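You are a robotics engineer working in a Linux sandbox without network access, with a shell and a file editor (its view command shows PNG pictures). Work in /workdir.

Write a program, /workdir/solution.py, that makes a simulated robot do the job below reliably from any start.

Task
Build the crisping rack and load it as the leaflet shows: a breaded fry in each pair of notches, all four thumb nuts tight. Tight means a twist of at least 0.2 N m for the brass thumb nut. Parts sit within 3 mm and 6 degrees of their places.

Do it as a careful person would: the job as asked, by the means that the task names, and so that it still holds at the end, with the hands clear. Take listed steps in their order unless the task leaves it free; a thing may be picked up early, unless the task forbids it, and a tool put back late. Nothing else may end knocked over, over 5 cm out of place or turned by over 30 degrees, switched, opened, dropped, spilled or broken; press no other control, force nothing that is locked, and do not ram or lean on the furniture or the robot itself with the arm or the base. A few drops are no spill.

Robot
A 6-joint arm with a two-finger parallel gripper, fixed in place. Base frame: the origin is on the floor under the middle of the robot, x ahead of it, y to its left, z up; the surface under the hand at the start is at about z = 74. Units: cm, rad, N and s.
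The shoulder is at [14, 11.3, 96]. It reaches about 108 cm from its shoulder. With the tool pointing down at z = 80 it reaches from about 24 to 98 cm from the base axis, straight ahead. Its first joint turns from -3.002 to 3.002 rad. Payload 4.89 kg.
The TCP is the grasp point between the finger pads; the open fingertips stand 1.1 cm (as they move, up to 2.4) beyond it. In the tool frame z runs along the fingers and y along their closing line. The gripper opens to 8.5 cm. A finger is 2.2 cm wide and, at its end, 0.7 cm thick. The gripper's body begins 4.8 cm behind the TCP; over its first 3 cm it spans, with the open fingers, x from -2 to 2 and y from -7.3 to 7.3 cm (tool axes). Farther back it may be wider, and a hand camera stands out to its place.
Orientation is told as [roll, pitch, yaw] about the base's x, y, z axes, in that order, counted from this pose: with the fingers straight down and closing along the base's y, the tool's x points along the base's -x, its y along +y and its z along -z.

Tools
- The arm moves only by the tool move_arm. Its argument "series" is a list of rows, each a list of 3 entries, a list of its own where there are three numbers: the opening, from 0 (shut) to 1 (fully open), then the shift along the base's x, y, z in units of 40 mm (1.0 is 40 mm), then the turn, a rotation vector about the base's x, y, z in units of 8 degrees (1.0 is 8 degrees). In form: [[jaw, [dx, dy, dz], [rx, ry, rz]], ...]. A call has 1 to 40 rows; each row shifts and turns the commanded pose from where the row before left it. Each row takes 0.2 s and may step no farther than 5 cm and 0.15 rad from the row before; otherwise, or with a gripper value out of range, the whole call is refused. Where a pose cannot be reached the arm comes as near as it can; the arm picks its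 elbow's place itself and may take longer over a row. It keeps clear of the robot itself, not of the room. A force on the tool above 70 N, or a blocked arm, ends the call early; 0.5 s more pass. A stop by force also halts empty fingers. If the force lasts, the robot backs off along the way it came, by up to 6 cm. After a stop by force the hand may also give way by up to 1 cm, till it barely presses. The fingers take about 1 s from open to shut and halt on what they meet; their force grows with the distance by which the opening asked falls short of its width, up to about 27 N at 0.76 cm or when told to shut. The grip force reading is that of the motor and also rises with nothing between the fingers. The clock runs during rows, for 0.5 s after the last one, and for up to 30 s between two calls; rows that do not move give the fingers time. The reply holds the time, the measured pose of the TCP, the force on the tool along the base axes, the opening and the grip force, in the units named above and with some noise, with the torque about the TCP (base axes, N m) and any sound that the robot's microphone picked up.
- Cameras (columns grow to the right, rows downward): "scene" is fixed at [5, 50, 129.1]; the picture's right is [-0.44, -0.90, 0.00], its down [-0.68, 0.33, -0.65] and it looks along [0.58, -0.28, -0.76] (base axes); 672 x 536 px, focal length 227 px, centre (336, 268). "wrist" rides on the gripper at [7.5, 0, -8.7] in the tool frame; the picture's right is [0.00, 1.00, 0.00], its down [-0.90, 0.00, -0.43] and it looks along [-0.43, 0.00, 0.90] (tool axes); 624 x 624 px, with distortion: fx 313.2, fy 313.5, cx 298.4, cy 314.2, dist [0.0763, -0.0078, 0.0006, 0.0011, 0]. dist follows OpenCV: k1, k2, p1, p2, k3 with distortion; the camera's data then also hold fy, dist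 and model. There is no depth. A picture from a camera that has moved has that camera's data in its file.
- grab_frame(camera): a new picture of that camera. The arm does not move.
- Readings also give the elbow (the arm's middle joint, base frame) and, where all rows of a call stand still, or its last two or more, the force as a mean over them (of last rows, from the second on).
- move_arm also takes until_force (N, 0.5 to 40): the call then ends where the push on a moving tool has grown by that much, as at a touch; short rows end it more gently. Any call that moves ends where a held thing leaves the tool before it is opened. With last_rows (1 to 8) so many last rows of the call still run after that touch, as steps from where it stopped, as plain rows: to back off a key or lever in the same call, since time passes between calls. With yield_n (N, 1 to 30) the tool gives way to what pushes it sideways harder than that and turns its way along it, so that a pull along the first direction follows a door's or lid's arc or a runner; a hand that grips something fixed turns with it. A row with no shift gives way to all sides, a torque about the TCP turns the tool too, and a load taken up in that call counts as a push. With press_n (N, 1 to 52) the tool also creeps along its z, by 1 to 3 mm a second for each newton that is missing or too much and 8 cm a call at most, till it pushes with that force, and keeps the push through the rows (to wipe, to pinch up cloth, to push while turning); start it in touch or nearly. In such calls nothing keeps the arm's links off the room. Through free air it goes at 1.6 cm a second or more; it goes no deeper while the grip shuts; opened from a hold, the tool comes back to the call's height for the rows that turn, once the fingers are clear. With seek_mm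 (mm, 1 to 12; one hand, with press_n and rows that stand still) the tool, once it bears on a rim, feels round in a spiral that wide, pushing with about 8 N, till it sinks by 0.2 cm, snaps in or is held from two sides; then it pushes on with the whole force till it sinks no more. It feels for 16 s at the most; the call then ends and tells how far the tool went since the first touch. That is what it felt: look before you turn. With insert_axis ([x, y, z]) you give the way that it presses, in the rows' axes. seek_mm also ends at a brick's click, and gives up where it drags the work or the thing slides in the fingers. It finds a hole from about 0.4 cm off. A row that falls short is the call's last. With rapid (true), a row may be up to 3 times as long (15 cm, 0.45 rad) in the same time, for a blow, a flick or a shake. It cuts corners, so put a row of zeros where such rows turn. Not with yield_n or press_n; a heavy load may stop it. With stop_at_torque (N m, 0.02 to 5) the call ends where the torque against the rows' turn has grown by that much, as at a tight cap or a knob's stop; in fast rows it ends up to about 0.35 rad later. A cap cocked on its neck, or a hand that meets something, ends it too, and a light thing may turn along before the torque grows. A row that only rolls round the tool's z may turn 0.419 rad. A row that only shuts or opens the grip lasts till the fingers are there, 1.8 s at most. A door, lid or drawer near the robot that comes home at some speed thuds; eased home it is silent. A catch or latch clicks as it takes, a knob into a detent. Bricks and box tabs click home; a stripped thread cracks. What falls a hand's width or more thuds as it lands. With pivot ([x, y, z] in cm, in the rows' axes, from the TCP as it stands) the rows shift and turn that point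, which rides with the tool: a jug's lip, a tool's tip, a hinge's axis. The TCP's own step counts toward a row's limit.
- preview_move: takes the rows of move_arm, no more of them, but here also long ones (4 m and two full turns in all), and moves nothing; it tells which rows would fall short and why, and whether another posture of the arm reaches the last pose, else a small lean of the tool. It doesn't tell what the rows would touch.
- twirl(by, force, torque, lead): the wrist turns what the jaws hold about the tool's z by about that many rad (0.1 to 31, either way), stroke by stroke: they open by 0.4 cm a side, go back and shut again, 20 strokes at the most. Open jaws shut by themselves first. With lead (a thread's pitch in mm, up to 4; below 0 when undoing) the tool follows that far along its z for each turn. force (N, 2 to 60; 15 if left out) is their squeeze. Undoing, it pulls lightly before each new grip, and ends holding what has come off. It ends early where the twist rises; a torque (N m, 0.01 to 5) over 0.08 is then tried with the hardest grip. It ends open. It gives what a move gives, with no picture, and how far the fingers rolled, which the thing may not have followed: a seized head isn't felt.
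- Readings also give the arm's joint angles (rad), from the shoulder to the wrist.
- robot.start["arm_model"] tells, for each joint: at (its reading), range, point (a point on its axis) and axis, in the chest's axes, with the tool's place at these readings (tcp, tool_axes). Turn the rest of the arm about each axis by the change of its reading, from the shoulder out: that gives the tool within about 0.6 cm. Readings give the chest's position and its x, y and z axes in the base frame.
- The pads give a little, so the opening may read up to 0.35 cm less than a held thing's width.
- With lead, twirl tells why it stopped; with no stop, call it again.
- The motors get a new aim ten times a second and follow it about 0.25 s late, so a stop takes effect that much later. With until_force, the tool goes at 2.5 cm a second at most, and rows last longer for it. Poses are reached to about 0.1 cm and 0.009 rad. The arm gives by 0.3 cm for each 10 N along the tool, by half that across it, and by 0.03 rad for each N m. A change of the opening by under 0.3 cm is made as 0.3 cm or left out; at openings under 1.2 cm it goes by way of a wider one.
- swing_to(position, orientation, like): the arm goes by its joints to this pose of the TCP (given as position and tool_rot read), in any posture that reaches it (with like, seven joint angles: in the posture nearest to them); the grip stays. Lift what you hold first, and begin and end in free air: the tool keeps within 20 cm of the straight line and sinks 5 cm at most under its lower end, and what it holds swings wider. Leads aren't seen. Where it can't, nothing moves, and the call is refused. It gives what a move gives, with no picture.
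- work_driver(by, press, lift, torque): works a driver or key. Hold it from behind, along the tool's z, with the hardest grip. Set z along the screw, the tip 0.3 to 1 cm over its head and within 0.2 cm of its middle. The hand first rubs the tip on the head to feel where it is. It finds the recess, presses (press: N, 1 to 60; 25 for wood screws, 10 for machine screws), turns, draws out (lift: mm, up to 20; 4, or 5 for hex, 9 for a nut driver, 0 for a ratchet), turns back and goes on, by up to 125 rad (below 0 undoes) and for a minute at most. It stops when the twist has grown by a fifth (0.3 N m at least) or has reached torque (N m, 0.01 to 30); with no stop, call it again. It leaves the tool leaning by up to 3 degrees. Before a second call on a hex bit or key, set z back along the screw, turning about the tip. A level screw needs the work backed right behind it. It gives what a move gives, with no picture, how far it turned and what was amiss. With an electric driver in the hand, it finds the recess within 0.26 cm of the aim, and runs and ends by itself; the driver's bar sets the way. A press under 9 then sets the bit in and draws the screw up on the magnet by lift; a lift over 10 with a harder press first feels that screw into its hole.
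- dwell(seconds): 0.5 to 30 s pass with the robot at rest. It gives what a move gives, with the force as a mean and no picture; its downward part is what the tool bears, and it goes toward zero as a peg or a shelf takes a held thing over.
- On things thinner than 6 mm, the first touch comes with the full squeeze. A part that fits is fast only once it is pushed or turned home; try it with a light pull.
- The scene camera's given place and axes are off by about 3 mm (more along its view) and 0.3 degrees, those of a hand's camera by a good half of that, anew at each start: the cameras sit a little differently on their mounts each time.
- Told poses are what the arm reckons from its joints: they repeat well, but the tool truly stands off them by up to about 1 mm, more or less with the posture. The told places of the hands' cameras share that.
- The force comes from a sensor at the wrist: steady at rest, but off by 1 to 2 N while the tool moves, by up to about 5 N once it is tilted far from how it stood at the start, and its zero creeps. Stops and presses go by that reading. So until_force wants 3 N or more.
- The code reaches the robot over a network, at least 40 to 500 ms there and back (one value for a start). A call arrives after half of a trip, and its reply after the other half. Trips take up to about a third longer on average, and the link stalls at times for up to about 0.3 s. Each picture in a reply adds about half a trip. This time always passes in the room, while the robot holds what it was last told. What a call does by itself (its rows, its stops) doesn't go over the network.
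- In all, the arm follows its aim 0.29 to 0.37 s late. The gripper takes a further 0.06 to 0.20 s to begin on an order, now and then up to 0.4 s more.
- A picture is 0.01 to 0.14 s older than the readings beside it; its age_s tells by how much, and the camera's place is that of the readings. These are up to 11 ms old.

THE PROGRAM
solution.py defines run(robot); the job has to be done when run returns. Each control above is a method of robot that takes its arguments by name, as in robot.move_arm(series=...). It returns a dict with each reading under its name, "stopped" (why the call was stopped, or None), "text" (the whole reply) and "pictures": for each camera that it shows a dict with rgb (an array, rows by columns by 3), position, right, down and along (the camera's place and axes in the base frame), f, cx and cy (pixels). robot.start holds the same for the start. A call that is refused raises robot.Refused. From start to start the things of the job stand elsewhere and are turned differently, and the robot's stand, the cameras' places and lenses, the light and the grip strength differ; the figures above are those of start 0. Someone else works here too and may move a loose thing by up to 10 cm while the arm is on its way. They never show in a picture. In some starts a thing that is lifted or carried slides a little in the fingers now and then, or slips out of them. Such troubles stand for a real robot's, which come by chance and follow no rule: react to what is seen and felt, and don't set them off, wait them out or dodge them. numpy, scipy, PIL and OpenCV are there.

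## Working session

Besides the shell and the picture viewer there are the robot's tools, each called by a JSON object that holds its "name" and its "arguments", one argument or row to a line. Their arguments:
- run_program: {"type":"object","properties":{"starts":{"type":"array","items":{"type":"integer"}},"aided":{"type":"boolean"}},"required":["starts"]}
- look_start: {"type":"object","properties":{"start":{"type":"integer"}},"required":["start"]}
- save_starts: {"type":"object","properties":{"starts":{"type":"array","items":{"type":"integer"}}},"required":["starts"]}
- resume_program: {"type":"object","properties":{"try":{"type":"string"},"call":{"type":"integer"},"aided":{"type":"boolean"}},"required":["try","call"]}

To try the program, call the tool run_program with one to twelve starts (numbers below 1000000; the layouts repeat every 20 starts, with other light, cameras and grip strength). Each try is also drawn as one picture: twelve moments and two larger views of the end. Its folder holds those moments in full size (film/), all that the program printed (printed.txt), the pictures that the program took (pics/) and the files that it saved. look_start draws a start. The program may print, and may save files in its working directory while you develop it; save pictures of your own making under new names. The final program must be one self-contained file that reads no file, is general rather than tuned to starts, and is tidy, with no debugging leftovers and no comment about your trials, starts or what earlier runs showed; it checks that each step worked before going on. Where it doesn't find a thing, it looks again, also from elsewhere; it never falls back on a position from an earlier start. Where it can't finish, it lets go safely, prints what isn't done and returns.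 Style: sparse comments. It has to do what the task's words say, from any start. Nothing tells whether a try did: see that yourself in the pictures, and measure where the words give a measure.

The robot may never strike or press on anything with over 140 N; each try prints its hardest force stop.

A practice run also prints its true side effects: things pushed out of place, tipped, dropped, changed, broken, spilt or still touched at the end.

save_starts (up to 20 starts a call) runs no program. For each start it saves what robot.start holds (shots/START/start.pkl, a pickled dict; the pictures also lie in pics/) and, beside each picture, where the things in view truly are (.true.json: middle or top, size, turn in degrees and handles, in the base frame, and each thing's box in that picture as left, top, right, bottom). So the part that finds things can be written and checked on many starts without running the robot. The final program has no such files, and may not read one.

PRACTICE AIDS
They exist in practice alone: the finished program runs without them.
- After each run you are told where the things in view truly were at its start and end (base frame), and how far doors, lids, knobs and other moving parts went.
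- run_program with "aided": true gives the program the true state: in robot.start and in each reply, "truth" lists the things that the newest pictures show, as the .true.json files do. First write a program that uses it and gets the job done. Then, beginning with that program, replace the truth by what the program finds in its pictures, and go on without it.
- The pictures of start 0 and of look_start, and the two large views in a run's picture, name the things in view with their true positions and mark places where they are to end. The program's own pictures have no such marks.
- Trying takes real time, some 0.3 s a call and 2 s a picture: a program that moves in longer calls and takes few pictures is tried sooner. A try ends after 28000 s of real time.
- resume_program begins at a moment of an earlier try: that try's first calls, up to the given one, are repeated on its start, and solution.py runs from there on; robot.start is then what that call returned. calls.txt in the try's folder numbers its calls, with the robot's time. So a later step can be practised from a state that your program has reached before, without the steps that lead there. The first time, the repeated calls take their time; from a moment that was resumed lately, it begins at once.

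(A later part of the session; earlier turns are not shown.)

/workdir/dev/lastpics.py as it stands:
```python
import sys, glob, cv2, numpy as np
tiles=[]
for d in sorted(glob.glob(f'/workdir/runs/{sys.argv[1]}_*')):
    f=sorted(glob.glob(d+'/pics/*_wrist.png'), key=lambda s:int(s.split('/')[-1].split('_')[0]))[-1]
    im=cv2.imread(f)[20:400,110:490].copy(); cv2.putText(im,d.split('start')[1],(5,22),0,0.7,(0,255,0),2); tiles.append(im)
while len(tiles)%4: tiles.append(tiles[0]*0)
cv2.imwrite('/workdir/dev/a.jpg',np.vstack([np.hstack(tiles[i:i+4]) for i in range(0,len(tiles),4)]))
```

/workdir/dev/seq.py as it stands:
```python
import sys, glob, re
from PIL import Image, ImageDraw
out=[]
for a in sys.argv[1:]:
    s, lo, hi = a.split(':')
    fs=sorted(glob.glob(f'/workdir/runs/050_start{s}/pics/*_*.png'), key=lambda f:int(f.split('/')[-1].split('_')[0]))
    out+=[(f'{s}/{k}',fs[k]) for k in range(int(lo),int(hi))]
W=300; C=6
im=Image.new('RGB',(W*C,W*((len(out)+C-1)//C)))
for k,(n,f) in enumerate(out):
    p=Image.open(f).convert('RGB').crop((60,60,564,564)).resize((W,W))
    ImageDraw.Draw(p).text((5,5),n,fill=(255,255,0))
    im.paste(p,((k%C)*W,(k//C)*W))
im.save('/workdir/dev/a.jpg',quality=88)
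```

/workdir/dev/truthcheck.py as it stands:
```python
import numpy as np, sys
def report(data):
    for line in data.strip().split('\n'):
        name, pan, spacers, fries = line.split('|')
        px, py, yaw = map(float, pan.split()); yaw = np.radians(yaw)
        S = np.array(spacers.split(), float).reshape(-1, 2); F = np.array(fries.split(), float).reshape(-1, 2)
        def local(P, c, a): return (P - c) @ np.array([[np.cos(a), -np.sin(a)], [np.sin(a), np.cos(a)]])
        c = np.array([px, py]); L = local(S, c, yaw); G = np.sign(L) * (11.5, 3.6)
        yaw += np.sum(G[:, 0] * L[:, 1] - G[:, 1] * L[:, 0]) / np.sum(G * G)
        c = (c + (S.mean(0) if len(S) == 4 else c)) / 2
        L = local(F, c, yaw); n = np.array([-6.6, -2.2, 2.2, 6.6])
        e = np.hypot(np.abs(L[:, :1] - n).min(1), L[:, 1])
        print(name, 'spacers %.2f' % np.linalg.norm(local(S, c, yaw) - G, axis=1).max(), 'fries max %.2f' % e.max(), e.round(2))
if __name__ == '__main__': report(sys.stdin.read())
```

View /workdir/dev/a.jpg

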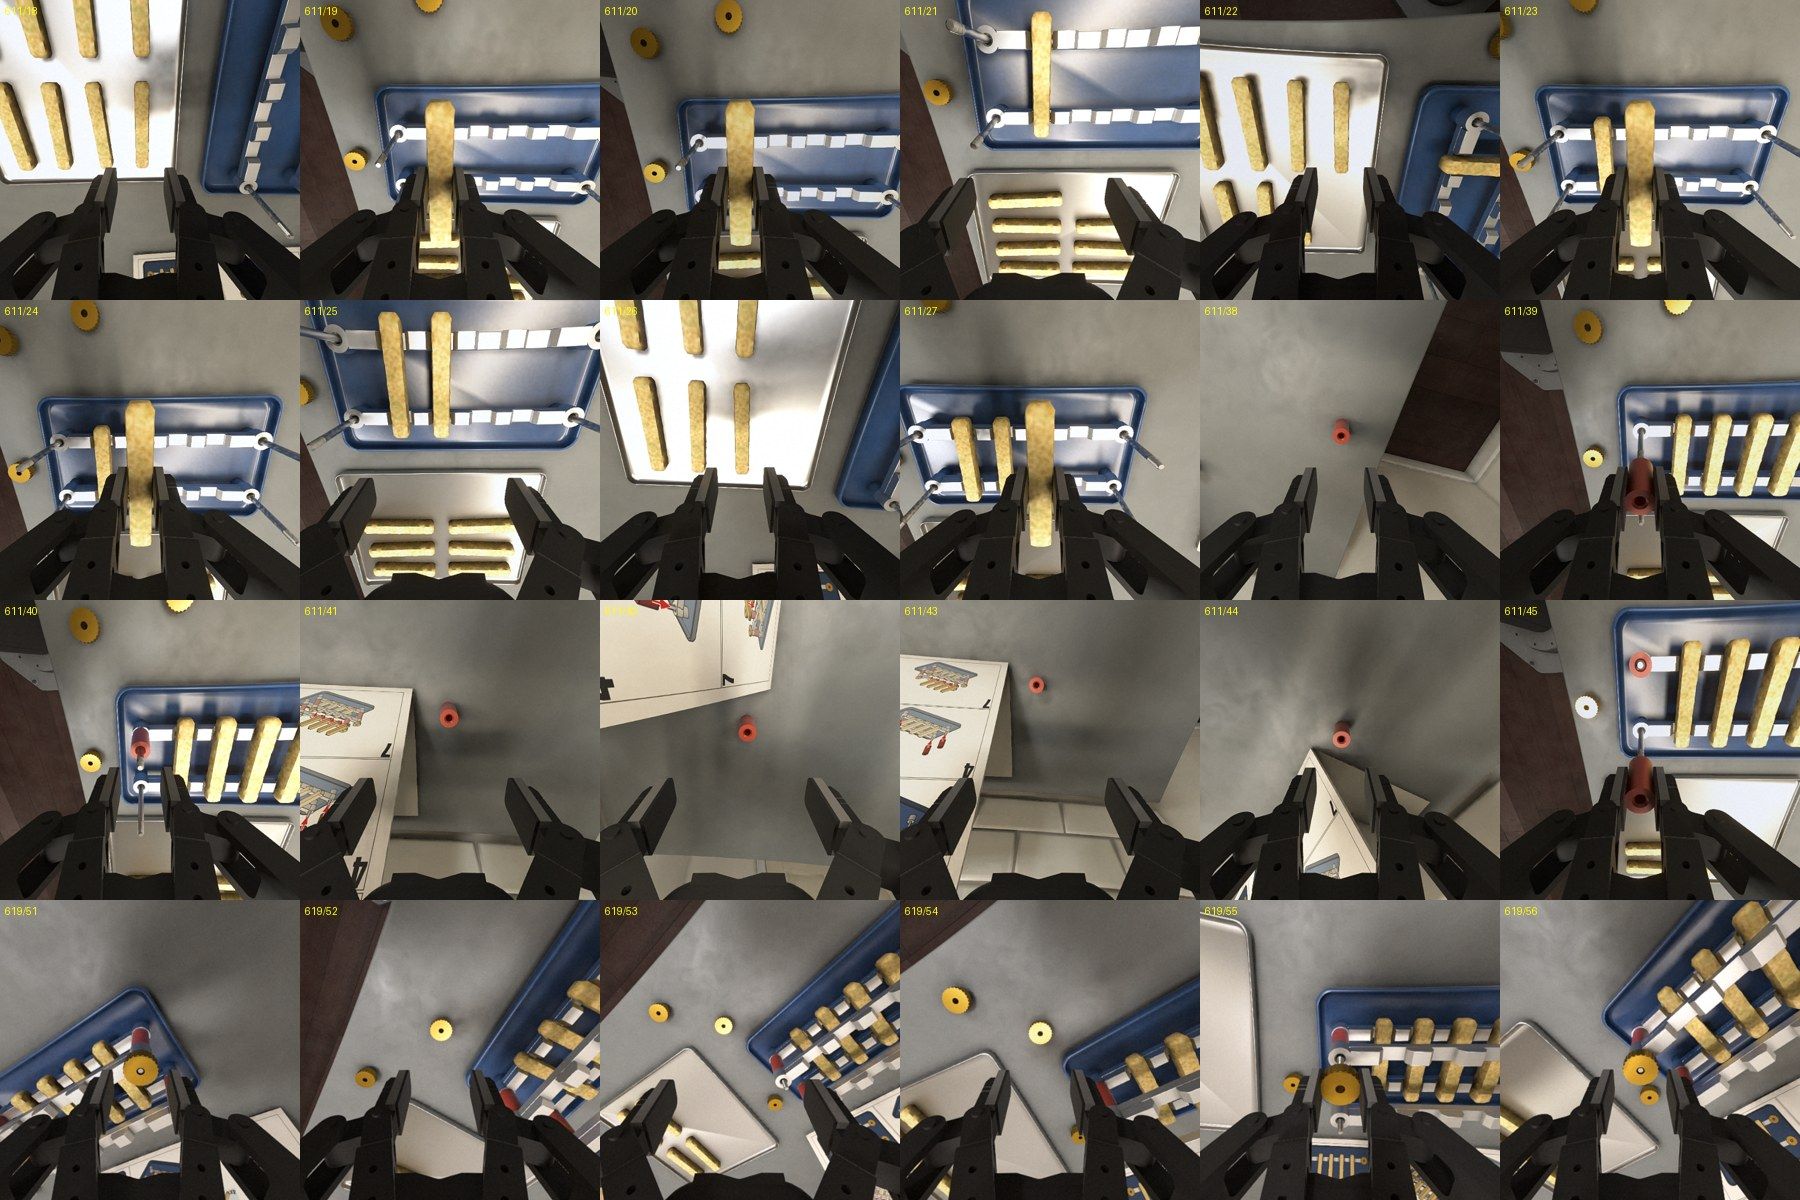

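{"name": "run_program", "arguments": {
  "starts": [703,705,706,707,708,709,710,717],
  "aided": false
}}

```text
start 703: the program ran to its end; ended at 1178 s after 302 calls; force stops 0; side effects: none; picture: runs/051_start703/film.png
truly, at the start (base frame, cm): drip pan middle [71.0, 26.3, 79.6], turned -44.0 degrees; notched rail middle [42.4, 30.0, 74.9], turned -43.0 degrees; rack spacer middle [61.2, 49.7, 76.0], turned 111.0 degrees; notched rail middle [29.6, 35.3, 74.9], turned 142.0 degrees; rack spacer middle [36.2, 44.0, 76.0], turned 129.0 degrees; notched rail middle [76.7, 43.8, 74.9], turned -47.0 degrees; rack spacer middle [68.9, 45.3, 76.0], turned -118.0 degrees; notched rail middle [47.4, 44.0, 74.9], turned -53.0 degrees; rack spacer middle [57.5, 53.1, 76.0], turned -42.0 degrees; breaded fry middle [80.3, -2.9, 75.3], turned -30.0 degrees; breaded fry middle [84.8, -5.7, 75.3], turned -34.0 degrees; breaded fry middle [89.2, -8.4, 75.3], turned -31.0 degrees; breaded fry middle [93.6, -11.2, 75.3], turned -35.0 degrees; breaded fry middle [87.4, 8.4, 75.3], turned -33.0 degrees; breaded fry middle [91.8, 5.7, 75.3], turned -29.0 degrees; breaded fry middle [96.3, 2.9, 75.3], turned -34.0 degrees
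truly, at the end (base frame, cm): drip pan middle [71.0, 26.2, 79.6], turned -44.0 degrees; notched rail middle [68.5, 23.7, 82.9], turned -44.0 degrees; rack spacer middle [60.2, 31.7, 80.0], turned 158.0 degrees; notched rail middle [73.5, 28.8, 82.9], turned 136.0 degrees; rack spacer middle [76.7, 15.6, 80.0], turned 129.0 degrees; notched rail middle [73.5, 28.9, 77.1], turned -44.0 degrees; rack spacer middle [65.3, 36.8, 80.0], turned -103.0 degrees; notched rail middle [68.5, 23.7, 77.1], turned -44.0 degrees; rack spacer middle [81.7, 20.9, 80.0], turned -21.0 degrees; breaded fry middle [69.4, 27.8, 77.9], turned -44.0 degrees; breaded fry middle [75.6, 21.6, 83.7], turned -44.0 degrees; breaded fry middle [72.5, 24.7, 83.7], turned -45.0 degrees; breaded fry middle [69.4, 27.9, 83.7], turned -44.0 degrees; breaded fry middle [75.6, 21.7, 77.9], turned -44.0 degrees; breaded fry middle [72.5, 24.7, 77.9], turned -44.0 degrees; breaded fry middle [66.2, 30.9, 77.9], turned -44.0 degrees
The rack is built, tightened and loaded.

start 705: the program ran to its end; ended at 1231 s after 309 calls; force stops 0; side effects: none; picture: runs/051_start705/film.png
truly, at the start (base frame, cm): drip pan middle [56.0, 26.4, 79.6], turned -43.0 degrees; notched rail middle [21.6, 36.4, 74.9], turned -44.0 degrees; rack spacer middle [33.1, 59.5, 76.0], turned -113.0 degrees; notched rail middle [24.7, 41.1, 74.9], turned 131.0 degrees; rack spacer middle [54.6, 49.3, 76.0], turned -41.0 degrees; notched rail middle [31.2, 42.7, 74.9], turned -49.0 degrees; rack spacer middle [42.9, 40.9, 76.0], turned -136.0 degrees; notched rail middle [17.7, 33.3, 74.9], turned 135.0 degrees; rack spacer middle [31.3, 53.0, 76.0], turned 105.0 degrees; breaded fry middle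 [69.9, 3.1, 75.3], turned -42.0 degrees; breaded fry middle [73.7, -0.5, 75.3], turned -46.0 degrees; breaded fry middle [77.4, -4.1, 75.3], turned -43.0 degrees; breaded fry middle [81.2, -7.7, 75.3], turned -47.0 degrees; breaded fry middle [79.2, 12.8, 75.3], turned -45.0 degrees; breaded fry middle [82.9, 9.2, 75.3], turned -41.0 degrees; breaded fry middle [86.7, 5.6, 75.3], turned -46.0 degrees
truly, at the end (base frame, cm): drip pan middle [56.0, 26.3, 79.6], turned -43.0 degrees; notched rail middle [58.5, 28.9, 82.9], turned 137.0 degrees; rack spacer middle [61.9, 15.8, 80.0], turned -126.0 degrees; notched rail middle [53.6, 23.7, 77.1], turned -43.0 degrees; rack spacer middle [45.2, 31.6, 80.0], turned -20.0 degrees; notched rail middle [58.5, 28.9, 77.1], turned 137.0 degrees; rack spacer middle [50.1, 36.8, 80.0], turned -107.0 degrees; notched rail middle [53.6, 23.7, 82.9], turned -43.0 degrees; rack spacer middle [66.9, 21.0, 80.0], turned 115.0 degrees; breaded fry middle [57.6, 24.8, 77.9], turned -43.0 degrees; breaded fry middle [60.8, 21.8, 83.7], turned -43.0 degrees; breaded fry middle [57.5, 24.8, 83.7], turned -43.0 degrees; breaded fry middle [51.2, 30.8, 83.7], turned -43.0 degrees; breaded fry middle [60.8, 21.8, 77.9], turned -43.0 degrees; breaded fry middle [54.4, 27.9, 77.9], turned -43.0 degrees; breaded fry middle [51.2, 30.8, 77.9], turned -43.0 degrees
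The rack is built, tightened and loaded.

start 706: the program ran to its end; ended at 1268 s after 302 calls; force stops 0; side effects: none; picture: runs/051_start706/film.png
truly, at the start (base frame, cm): drip pan middle [68.8, 38.0, 79.6], turned -47.0 degrees; notched rail middle [32.0, 41.8, 74.9], turned -46.0 degrees; rack spacer middle [48.1, 62.9, 76.0], turned 64.0 degrees; notched rail middle [33.8, 46.7, 74.9], turned -47.0 degrees; rack spacer middle [45.5, 68.3, 76.0], turned 52.0 degrees; notched rail middle [38.0, 53.5, 74.9], turned -42.0 degrees; rack spacer middle [46.0, 54.3, 76.0], turned -92.0 degrees; notched rail middle [33.5, 32.6, 74.9], turned -42.0 degrees; rack spacer middle [55.3, 58.7, 76.0], turned -70.0 degrees; breaded fry middle [75.0, 10.6, 75.3], turned -48.0 degrees; breaded fry middle [78.3, 6.6, 75.3], turned -52.0 degrees; breaded fry middle [81.7, 2.6, 75.3], turned -49.0 degrees; breaded fry middle [85.0, -1.4, 75.3], turned -53.0 degrees; breaded fry middle [85.2, 19.2, 75.3], turned -51.0 degrees; breaded fry middle [88.6, 15.2, 75.3], turned -47.0 degrees; breaded fry middle [91.9, 11.3, 75.3], turned -52.0 degrees
truly, at the end (base frame, cm): drip pan middle [68.8, 37.9, 79.6], turned -47.0 degrees; notched rail middle [66.2, 35.4, 82.9], turned -47.0 degrees; rack spacer middle [79.3, 32.0, 80.0], turned 67.0 degrees; notched rail middle [66.2, 35.5, 77.1], turned 133.0 degrees; rack spacer middle [74.0, 27.1, 80.0], turned 51.0 degrees; notched rail middle [71.5, 40.4, 82.9], turned -47.0 degrees; rack spacer middle [58.3, 43.8, 80.0], turned -94.0 degrees; notched rail middle [71.5, 40.5, 77.1], turned -47.0 degrees; rack spacer middle [63.6, 48.8, 80.0], turned -68.0 degrees; breaded fry middle [67.3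, 39.5, 77.9], turned -47.0 degrees; breaded fry middle [64.3, 42.8, 77.9], turned -47.0 degrees; breaded fry middle [70.4, 36.3, 83.7], turned -47.0 degrees; breaded fry middle [64.3, 42.7, 83.7], turned -47.0 degrees; breaded fry middle [73.4, 33.1, 77.9], turned -47.0 degrees; breaded fry middle [70.3, 36.3, 77.9], turned -47.0 degrees; breaded fry middle [73.3, 33.1, 83.7], turned -47.0 degrees
The rack is built, tightened and loaded.

start 707: the program ran to its end; ended at 1254 s after 307 calls; force stops 0; side effects: none; picture: runs/051_start707/film.png
truly, at the start (base frame, cm): drip pan middle [73.0, 32.3, 79.6], turned -45.0 degrees; notched rail middle [36.9, 39.4, 74.9], turned -39.0 degrees; rack spacer middle [62.0, 71.6, 76.0], turned -45.0 degrees; notched rail middle [44.3, 45.3, 74.9], turned -45.0 degrees; rack spacer middle [55.8, 55.4, 76.0], turned -125.0 degrees; notched rail middle [47.3, 50.0, 74.9], turned -42.0 degrees; rack spacer middle [71.9, 51.0, 76.0], turned -90.0 degrees; notched rail middle [50.8, 53.5, 74.9], turned -44.0 degrees; rack spacer middle [78.4, 44.0, 76.0], turned -35.0 degrees; breaded fry middle [87.0, 9.2, 75.3], turned -51.0 degrees; breaded fry middle [90.2, 5.1, 75.3], turned -55.0 degrees; breaded fry middle [93.3, 0.9, 75.3], turned -52.0 degrees; breaded fry middle [96.5, -3.2, 75.3], turned -56.0 degrees; breaded fry middle [97.7, 17.3, 75.3], turned -54.0 degrees; breaded fry middle [100.8, 13.2, 75.3], turned -50.0 degrees; breaded fry middle [104.0, 9.0, 75.3], turned -55.0 degrees
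truly, at the end (base frame, cm): drip pan middle [73.0, 32.2, 79.6], turned -45.0 degrees; notched rail middle [70.5, 29.7, 82.9], turned -45.0 degrees; rack spacer middle [78.7, 21.6, 80.0], turned -69.0 degrees; notched rail middle [70.5, 29.6, 77.1], turned -45.0 degrees; rack spacer middle [83.7, 26.7, 80.0], turned -124.0 degrees; notched rail middle [75.6, 34.7, 77.1], turned -45.0 degrees; rack spacer middle [67.4, 42.9, 80.0], turned -66.0 degrees; notched rail middle [75.6, 34.8, 82.9], turned -45.0 degrees; rack spacer middle [62.3, 37.7, 80.0], turned -22.0 degrees; breaded fry middle [77.7, 27.5, 77.9], turned -45.0 degrees; breaded fry middle [74.6, 30.6, 77.9], turned -45.0 degrees; breaded fry middle [71.5, 33.8, 77.9], turned -45.0 degrees; breaded fry middle [77.8, 27.6, 83.7], turned -45.0 degrees; breaded fry middle [68.4, 36.8, 77.9], turned -45.0 degrees; breaded fry middle [74.6, 30.7, 83.7], turned -45.0 degrees; breaded fry middle [71.5, 33.8, 83.7], turned -45.0 degrees
The rack is built, tightened and loaded.

start 708: the program ran to its end; ended at 1195 s after 304 calls; force stops 0; side effects: none; picture: runs/051_start708/film.png
truly, at the start (base frame, cm): drip pan middle [78.9, 27.1, 79.6], turned -45.0 degrees; notched rail middle [41.9, 36.1, 74.9], turned -41.0 degrees; rack spacer middle [64.5, 22.1, 76.0], turned -125.0 degrees; notched rail middle [46.0, 43.4, 74.9], turned -41.0 degrees; rack spacer middle [37.9, 32.8, 76.0], turned -166.0 degrees; notched rail middle [50.5, 47.3, 74.9], turned -47.0 degrees; rack spacer middle [49.5, 62.2, 76.0], turned 155.0 degrees; notched rail middle [58.7, 48.2, 74.9], turned -53.0 degrees; rack spacer middle [62.7, 65.0, 76.0], turned 98.0 degrees; breaded fry middle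 [85.3, -1.5, 75.3], turned -34.0 degrees; breaded fry middle [89.5, -4.6, 75.3], turned -38.0 degrees; breaded fry middle [93.7, -7.6, 75.3], turned -35.0 degrees; breaded fry middle [97.9, -10.7, 75.3], turned -39.0 degrees; breaded fry middle [93.1, 9.3, 75.3], turned -37.0 degrees; breaded fry middle [97.3, 6.3, 75.3], turned -33.0 degrees; breaded fry middle [101.5, 3.2, 75.3], turned -38.0 degrees
truly, at the end (base frame, cm): drip pan middle [78.9, 27.0, 79.6], turned -45.0 degrees; notched rail middle [76.4, 24.5, 82.9], turned -45.0 degrees; rack spacer middle [68.2, 32.6, 80.0], turned -95.0 degrees; notched rail middle [76.4, 24.5, 77.1], turned -45.0 degrees; rack spacer middle [84.5, 16.4, 80.0], turned -158.0 degrees; notched rail middle [81.4, 29.6, 82.9], turned -45.0 degrees; rack spacer middle [89.6, 21.5, 80.0], turned 157.0 degrees; notched rail middle [81.5, 29.6, 77.1], turned -45.0 degrees; rack spacer middle [73.3, 37.7, 80.0], turned 99.0 degrees; breaded fry middle [80.4, 25.6, 77.9], turned -45.0 degrees; breaded fry middle [77.2, 28.6, 77.9], turned -45.0 degrees; breaded fry middle [74.1, 31.8, 77.9], turned -45.0 degrees; breaded fry middle [80.4, 25.5, 83.7], turned -45.0 degrees; breaded fry middle [83.5, 22.5, 77.9], turned -45.0 degrees; breaded fry middle [83.6, 22.5, 83.7], turned -45.0 degrees; breaded fry middle [77.3, 28.6, 83.7], turned -45.0 degrees
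The rack is built, tightened and loaded.

start 709: the program ran to its end; ended at 1267 s after 303 calls; force stops 0; side effects: none; picture: runs/051_start709/film.png
truly, at the start (base frame, cm): drip pan middle [52.8, 29.6, 79.6], turned -45.0 degrees; notched rail middle [17.0, 39.8, 74.9], turned -56.0 degrees; rack spacer middle [53.4, 46.5, 76.0], turned -175.0 degrees; notched rail middle [21.4, 45.6, 74.9], turned -47.0 degrees; rack spacer middle [45.0, 54.6, 76.0], turned -133.0 degrees; notched rail middle [49.7, 67.5, 74.9], turned 44.0 degrees; rack spacer middle [30.6, 66.5, 76.0], turned 41.0 degrees; notched rail middle [33.3, 53.1, 74.9], turned -39.0 degrees; rack spacer middle [31.6, 41.4, 76.0], turned -129.0 degrees; breaded fry middle [65.5, 10.0, 75.3], turned -53.0 degrees; breaded fry middle [68.5, 5.8, 75.3], turned -57.0 degrees; breaded fry middle [71.5, 1.5, 75.3], turned -54.0 degrees; breaded fry middle [74.5, -2.7, 75.3], turned -58.0 degrees; breaded fry middle [76.4, 17.8, 75.3], turned -56.0 degrees; breaded fry middle [79.4, 13.5, 75.3], turned -52.0 degrees; breaded fry middle [82.4, 9.3, 75.3], turned -57.0 degrees
truly, at the end (base frame, cm): drip pan middle [52.8, 29.6, 79.6], turned -45.0 degrees; notched rail middle [50.3, 27.0, 82.9], turned 135.0 degrees; rack spacer middle [47.2, 40.2, 80.0], turned -146.0 degrees; notched rail middle [55.4, 32.2, 82.9], turned 135.0 degrees; rack spacer middle [63.6, 24.1, 80.0], turned -133.0 degrees; notched rail middle [55.4, 32.2, 77.1], turned -44.0 degrees; rack spacer middle [58.5, 18.9, 80.0], turned 23.0 degrees; notched rail middle [50.3, 27.0, 77.1], turned -45.0 degrees; rack spacer middle [42.0, 35.1, 80.0], turned -128.0 degrees; breaded fry middle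 [57.6, 24.9, 77.9], turned -45.0 degrees; breaded fry middle [51.3, 31.2, 77.9], turned -44.0 degrees; breaded fry middle [54.4, 28.2, 83.7], turned -44.0 degrees; breaded fry middle [51.3, 31.2, 83.7], turned -45.0 degrees; breaded fry middle [54.4, 28.1, 77.9], turned -45.0 degrees; breaded fry middle [48.0, 34.2, 77.9], turned -45.0 degrees; breaded fry middle [57.5, 24.9, 83.7], turned -45.0 degrees
The rack is built, tightened and loaded.

start 710: the program ran to its end; ended at 1347 s after 316 calls; force stops 0; side effects: none; picture: runs/051_start710/film.png
truly, at the start (base frame, cm): drip pan middle [57.9, 25.0, 79.6], turned -45.0 degrees; notched rail middle [22.8, 30.7, 74.9], turned -57.0 degrees; rack spacer middle [29.1, 53.7, 76.0], turned -154.0 degrees; notched rail middle [27.1, 38.3, 74.9], turned -36.0 degrees; rack spacer middle [46.8, 11.4, 76.0], turned 68.0 degrees; notched rail middle [32.5, 42.6, 74.9], turned -45.0 degrees; rack spacer middle [51.9, 45.2, 76.0], turned 76.0 degrees; notched rail middle [53.8, 50.5, 74.9], turned 133.0 degrees; rack spacer middle [44.9, 39.5, 76.0], turned -42.0 degrees; breaded fry middle [71.8, -1.6, 75.3], turned -34.0 degrees; breaded fry middle [76.0, -4.6, 75.3], turned -38.0 degrees; breaded fry middle [80.2, -7.7, 75.3], turned -35.0 degrees; breaded fry middle [84.3, -10.8, 75.3], turned -39.0 degrees; breaded fry middle [79.7, 9.2, 75.3], turned -37.0 degrees; breaded fry middle [83.9, 6.2, 75.3], turned -33.0 degrees; breaded fry middle [88.1, 3.1, 75.3], turned -38.0 degrees
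truly, at the end (base frame, cm): drip pan middle [57.9, 24.8, 79.6], turned -46.0 degrees; notched rail middle [55.3, 22.3, 82.9], turned 134.0 degrees; rack spacer middle [68.6, 19.1, 80.0], turned -168.0 degrees; notched rail middle [55.3, 22.3, 77.1], turned -46.0 degrees; rack spacer middle [63.4, 14.0, 80.0], turned 82.0 degrees; notched rail middle [60.5, 27.3, 77.1], turned 134.0 degrees; rack spacer middle [47.3, 30.5, 80.0], turned 90.0 degrees; notched rail middle [60.5, 27.3, 82.9], turned 134.0 degrees; rack spacer middle [52.5, 35.6, 80.0], turned -24.0 degrees; breaded fry middle [59.5, 23.1, 83.7], turned -46.0 degrees; breaded fry middle [56.4, 26.4, 83.7], turned -46.0 degrees; breaded fry middle [62.5, 20.1, 83.7], turned -46.0 degrees; breaded fry middle [53.3, 29.5, 83.7], turned -46.0 degrees; breaded fry middle [62.5, 20.1, 77.9], turned -46.0 degrees; breaded fry middle [59.5, 23.2, 77.9], turned -46.0 degrees; breaded fry middle [56.4, 26.4, 77.9], turned -46.0 degrees
The rack is built, tightened and loaded.

start 717: the program ran to its end; ended at 1336 s after 331 calls; force stops 0; side effects: none; picture: runs/051_start717/film.png
truly, at the start (base frame, cm): drip pan middle [59.3, 32.6, 79.6], turned -47.0 degrees; notched rail middle [22.5, 40.2, 74.9], turned -45.0 degrees; rack spacer middle [44.1, 43.2, 76.0], turned 46.0 degrees; notched rail middle [28.6, 43.6, 74.9], turned -39.0 degrees; rack spacer middle [52.0, 55.6, 76.0], turned 25.0 degrees; notched rail middle [32.2, 48.8, 74.9], turned -44.0 degrees; rack spacer middle [22.0, 35.1, 76.0], turned 24.0 degrees; notched rail middle [39.7, 58.0, 74.9], turned -40.0 degrees; rack spacer middle [37.5, 26.9, 76.0], turned -30.0 degrees; breaded fry middle [68.7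, 5.5, 75.3], turned -54.0 degrees; breaded fry middle [71.6, 1.2, 75.3], turned -58.0 degrees; breaded fry middle [74.5, -3.1, 75.3], turned -55.0 degrees; breaded fry middle [77.4, -7.4, 75.3], turned -59.0 degrees; breaded fry middle [79.9, 13.0, 75.3], turned -57.0 degrees; breaded fry middle [82.8, 8.7, 75.3], turned -53.0 degrees; breaded fry middle [85.7, 4.3, 75.3], turned -58.0 degrees
truly, at the end (base frame, cm): drip pan middle [59.3, 32.5, 79.6], turned -48.0 degrees; notched rail middle [61.9, 34.9, 82.9], turned 133.0 degrees; rack spacer middle [64.4, 21.6, 80.0], turned 111.0 degrees; notched rail middle [56.6, 30.2, 82.9], turned -48.0 degrees; rack spacer middle [54.2, 43.4, 80.0], turned 20.0 degrees; notched rail middle [56.6, 30.1, 77.1], turned 133.0 degrees; rack spacer middle [69.8, 26.5, 80.0], turned 21.0 degrees; notched rail middle [62.0, 35.0, 77.1], turned -48.0 degrees; rack spacer middle [48.9, 38.5, 80.0], turned -3.0 degrees; breaded fry middle [60.8, 31.0, 77.9], turned -48.0 degrees; breaded fry middle [54.7, 37.5, 77.9], turned -48.0 degrees; breaded fry middle [60.8, 30.9, 83.7], turned -48.0 degrees; breaded fry middle [54.8, 37.4, 83.7], turned -48.0 degrees; breaded fry middle [63.7, 27.7, 77.9], turned -47.0 degrees; breaded fry middle [57.8, 34.2, 77.9], turned -48.0 degrees; breaded fry middle [63.8, 27.7, 83.7], turned -47.0 degrees
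The rack is built, tightened and loaded.
```

```bash
cd /workdir && python3 dev/truthcheck.py <<'E'
703|71.0 26.2 -44|60.2 31.7 76.7 15.6 65.3 36.8 81.7 20.9|69.4 27.8 75.6 21.6 72.5 24.7 69.4 27.9 75.6 21.7 72.5 24.7 66.2 30.9
705|56.0 26.3 -43|61.9 15.8 45.2 31.6 50.1 36.8 66.9 21.0|57.6 24.8 60.8 21.8 57.5 24.8 51.2 30.8 60.8 21.8 54.4 27.9 51.2 30.8
706|68.8 37.9 -47|79.3 32.0 74.0 27.1 58.3 43.8 63.6 48.8|67.3 39.5 64.3 42.8 70.4 36.3 64.3 42.7 73.4 33.1 70.3 36.3 73.3 33.1
707|73.0 32.2 -45|78.7 21.6 83.7 26.7 67.4 42.9 62.3 37.7|77.7 27.5 74.6 30.6 71.5 33.8 77.8 27.6 68.4 36.8 74.6 30.7 71.5 33.8
708|78.9 27.0 -45|68.2 32.6 84.5 16.4 89.6 21.5 73.3 37.7|80.4 25.6 77.2 28.6 74.1 31.8 80.4 25.5 83.5 22.5 83.6 22.5 77.3 28.6
709|52.8 29.6 -45|47.2 40.2 63.6 24.1 58.5 18.9 42.0 35.1|57.6 24.9 51.3 31.2 54.4 28.2 51.3 31.2 54.4 28.1 48.0 34.2 57.5 24.9
710|57.9 24.8 -46|68.6 19.1 63.4 14.0 47.3 30.5 52.5 35.6|59.5 23.1 56.4 26.4 62.5 20.1 53.3 29.5 62.5 20.1 59.5 23.2 56.4 26.4
717|59.3 32.5 -48|64.4 21.6 54.2 43.4 69.8 26.5 48.9 38.5|60.8 31.0 54.7 37.5 60.8 30.9 54.8 37.4 63.7 27.7 57.8 34.2 63.8 27.7
E
python3 - <<'E'
import glob, json
for d in sorted(glob.glob('/workdir/runs/051_*')):
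    calls=[l.split() for l in open(d+'/calls.txt')]
    s=''; n=0; k=2; marks=[]
    for c in calls:
        if c[-1]=='move_arm': n+=1
        else:
            s+=(str(n) if n<10 else '(%d)'%n) if c[-1]=='grab_frame' else 'T'; n=0
    print(d[-3:], s)
E
python3 dev/lastpics.py 051; cmp solution.py dev/final_050.py && cmp solution.py runs/051_start703/solution.py && echo same
```

```text
703 spacers 0.12 fries max 0.14 [0.04 0.12 0.07 0.14 0.14 0.07 0.09]
705 spacers 0.06 fries max 0.11 [0.02 0.03 0.11 0.03 0.03 0.09 0.03]
706 spacers 0.05 fries max 0.10 [0.02 0.07 0.1  0.03 0.09 0.01 0.01]
707 spacers 0.06 fries max 0.10 [0.08 0.07 0.07 0.09 0.1  0.04 0.07]
708 spacers 0.04 fries max 0.17 [0.14 0.14 0.17 0.07 0.15 0.13 0.05]
709 spacers 0.09 fries max 0.16 [0.1  0.09 0.16 0.09 0.06 0.11 0.06]
710 spacers 0.07 fries max 0.13 [0.13 0.03 0.04 0.03 0.04 0.05 0.03]
717 spacers 0.06 fries max 0.20 [0.12 0.2  0.02 0.06 0.1  0.08 0.06]
703 011111111115415415515515515515415415415415415415TTT215TTT215TTT215TTT21551551551551
705 01111111111415415415515515515515415415415415415415TTT215TTT215TTT215TTT21551551551551
706 011111111115415415515515515515415415415415415415TTT215TTT215TTT215TTT21551551551551
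707 0111111111115415415515515515515415415415415415415TTT215TTT2116TTT215TTT21551551551551
708 011111111115415415515515515515415415415415415415TTT215TTT215TTT215TTT21551551551751
709 011111111115415415515515515515415415415415415415TTTT215TTT215TTT215TTT21551551551551
710 01111111111415415415515515515515415415415415415415TTT215TTT2154TTT215TTT21551551551551
717 011111111115415711115415515515515515415415415415411115415TTT215TTT215TTT216TTT21551551551551
same
```

View /workdir/dev/a.jpg

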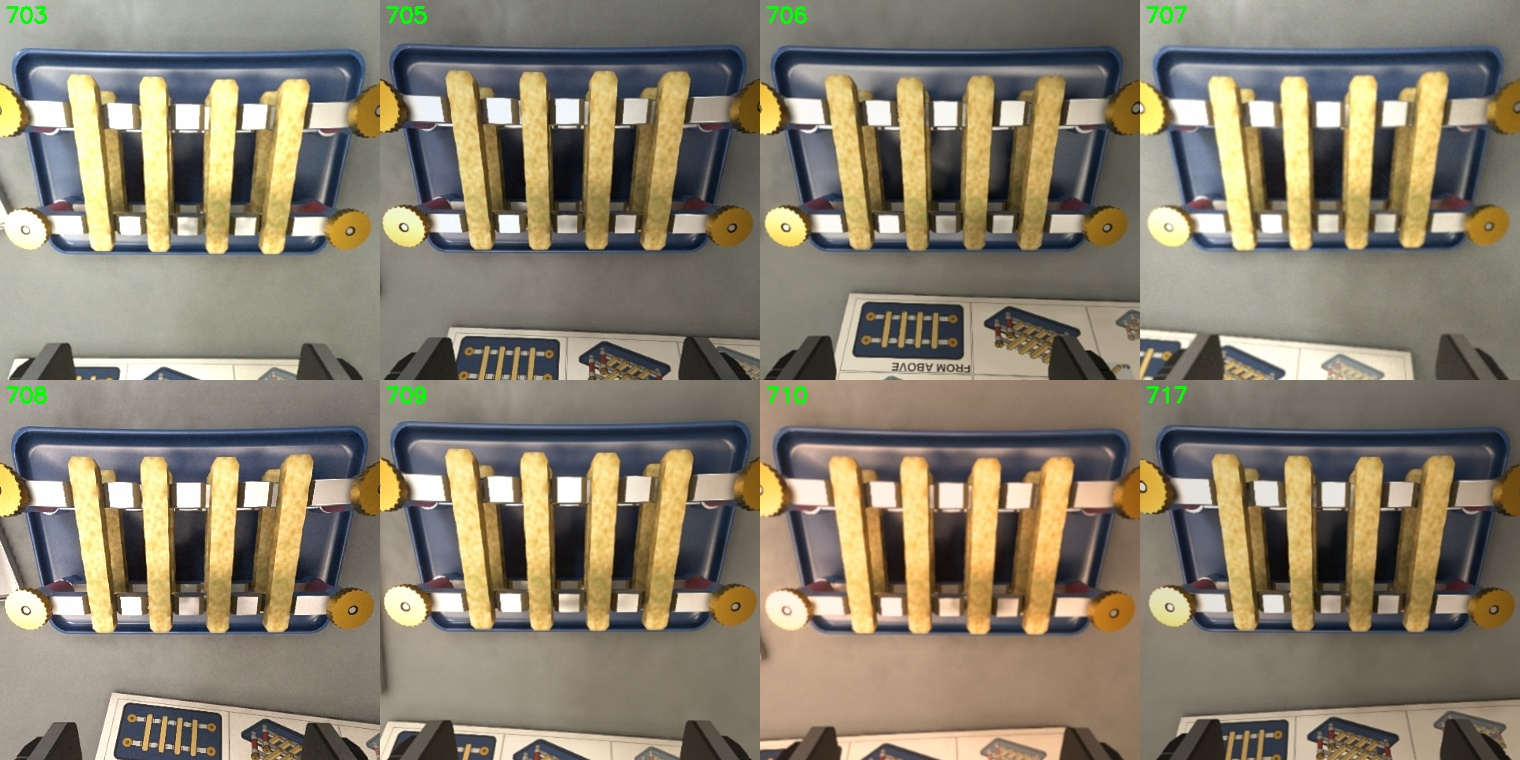

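```bash
cd /workdir && sed -i 's/050_start/05[01]_start/' dev/seq.py && python3 dev/seq.py 717:14:26 717:49:61
```

```text
(no output)
```

View /workdir/dev/a.jpg

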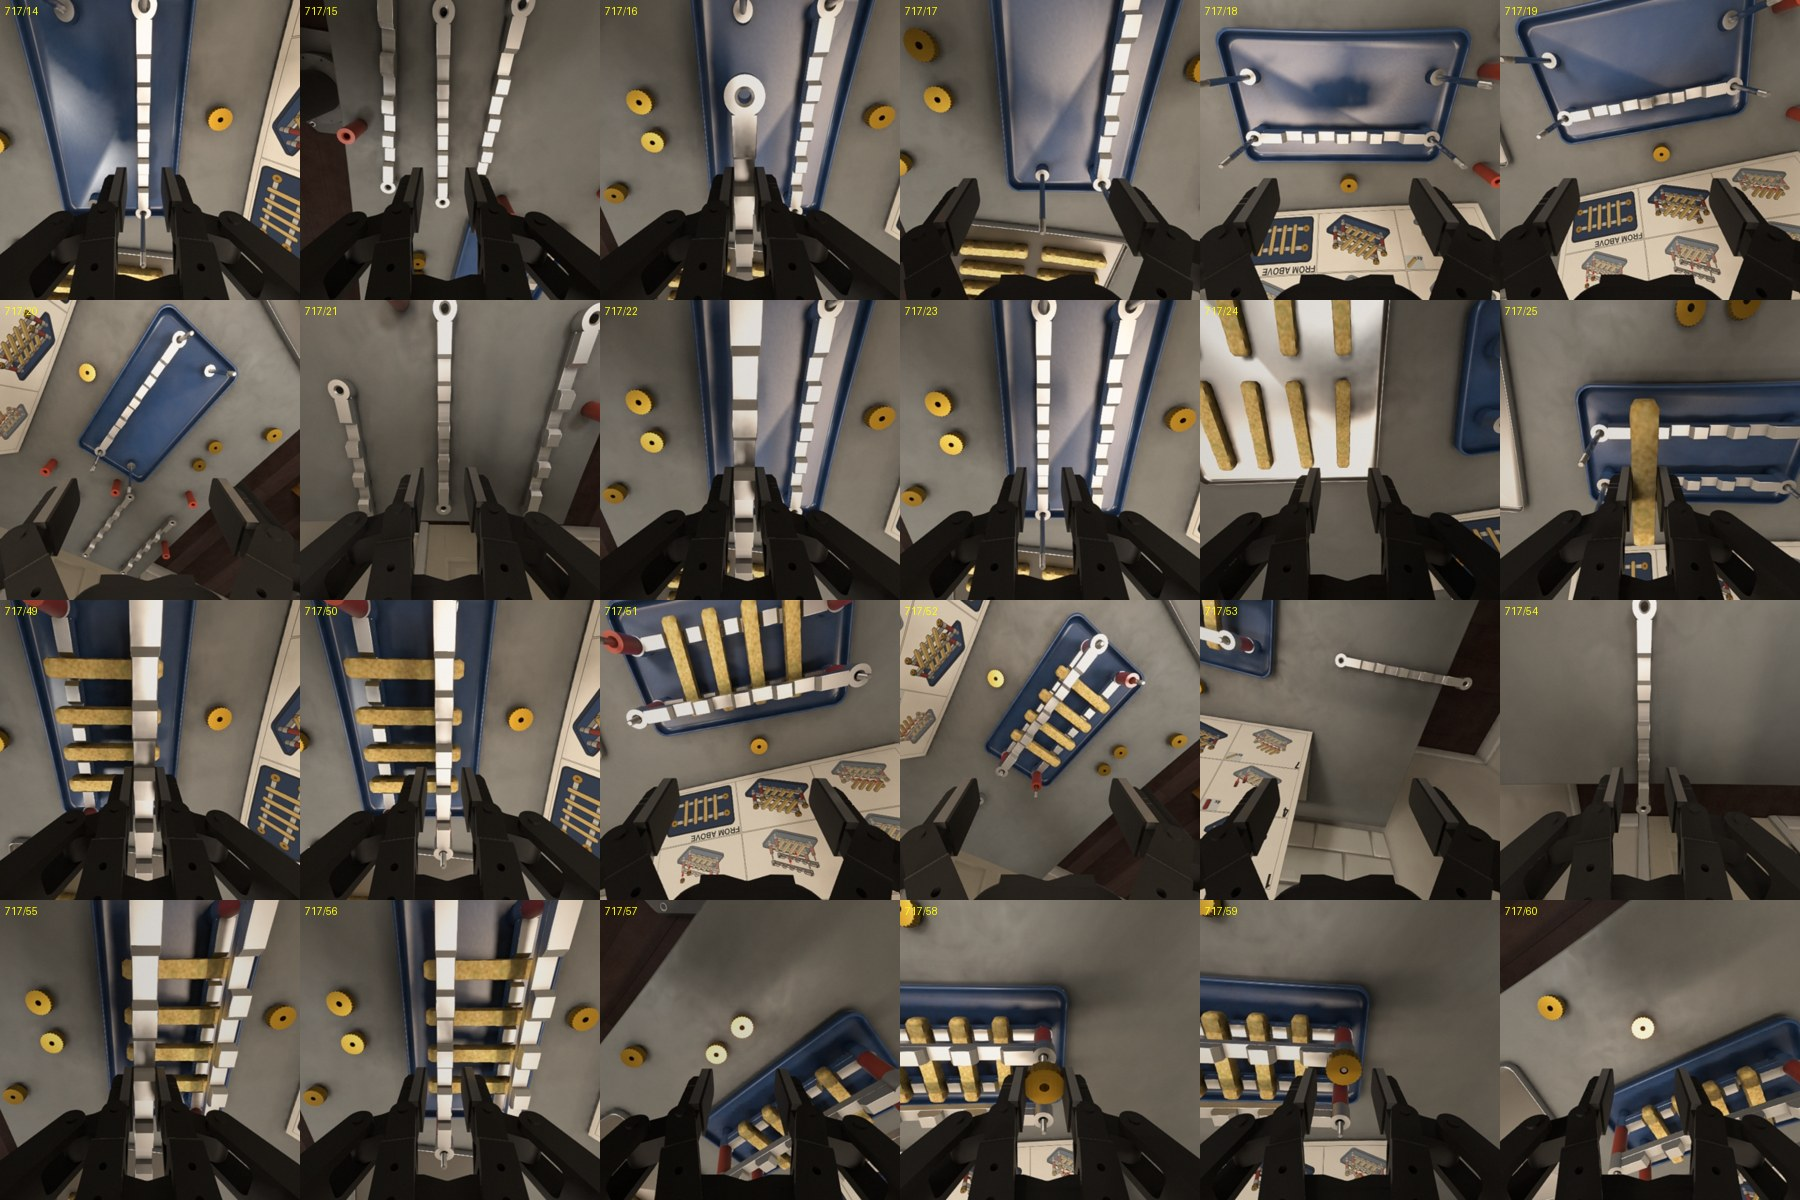

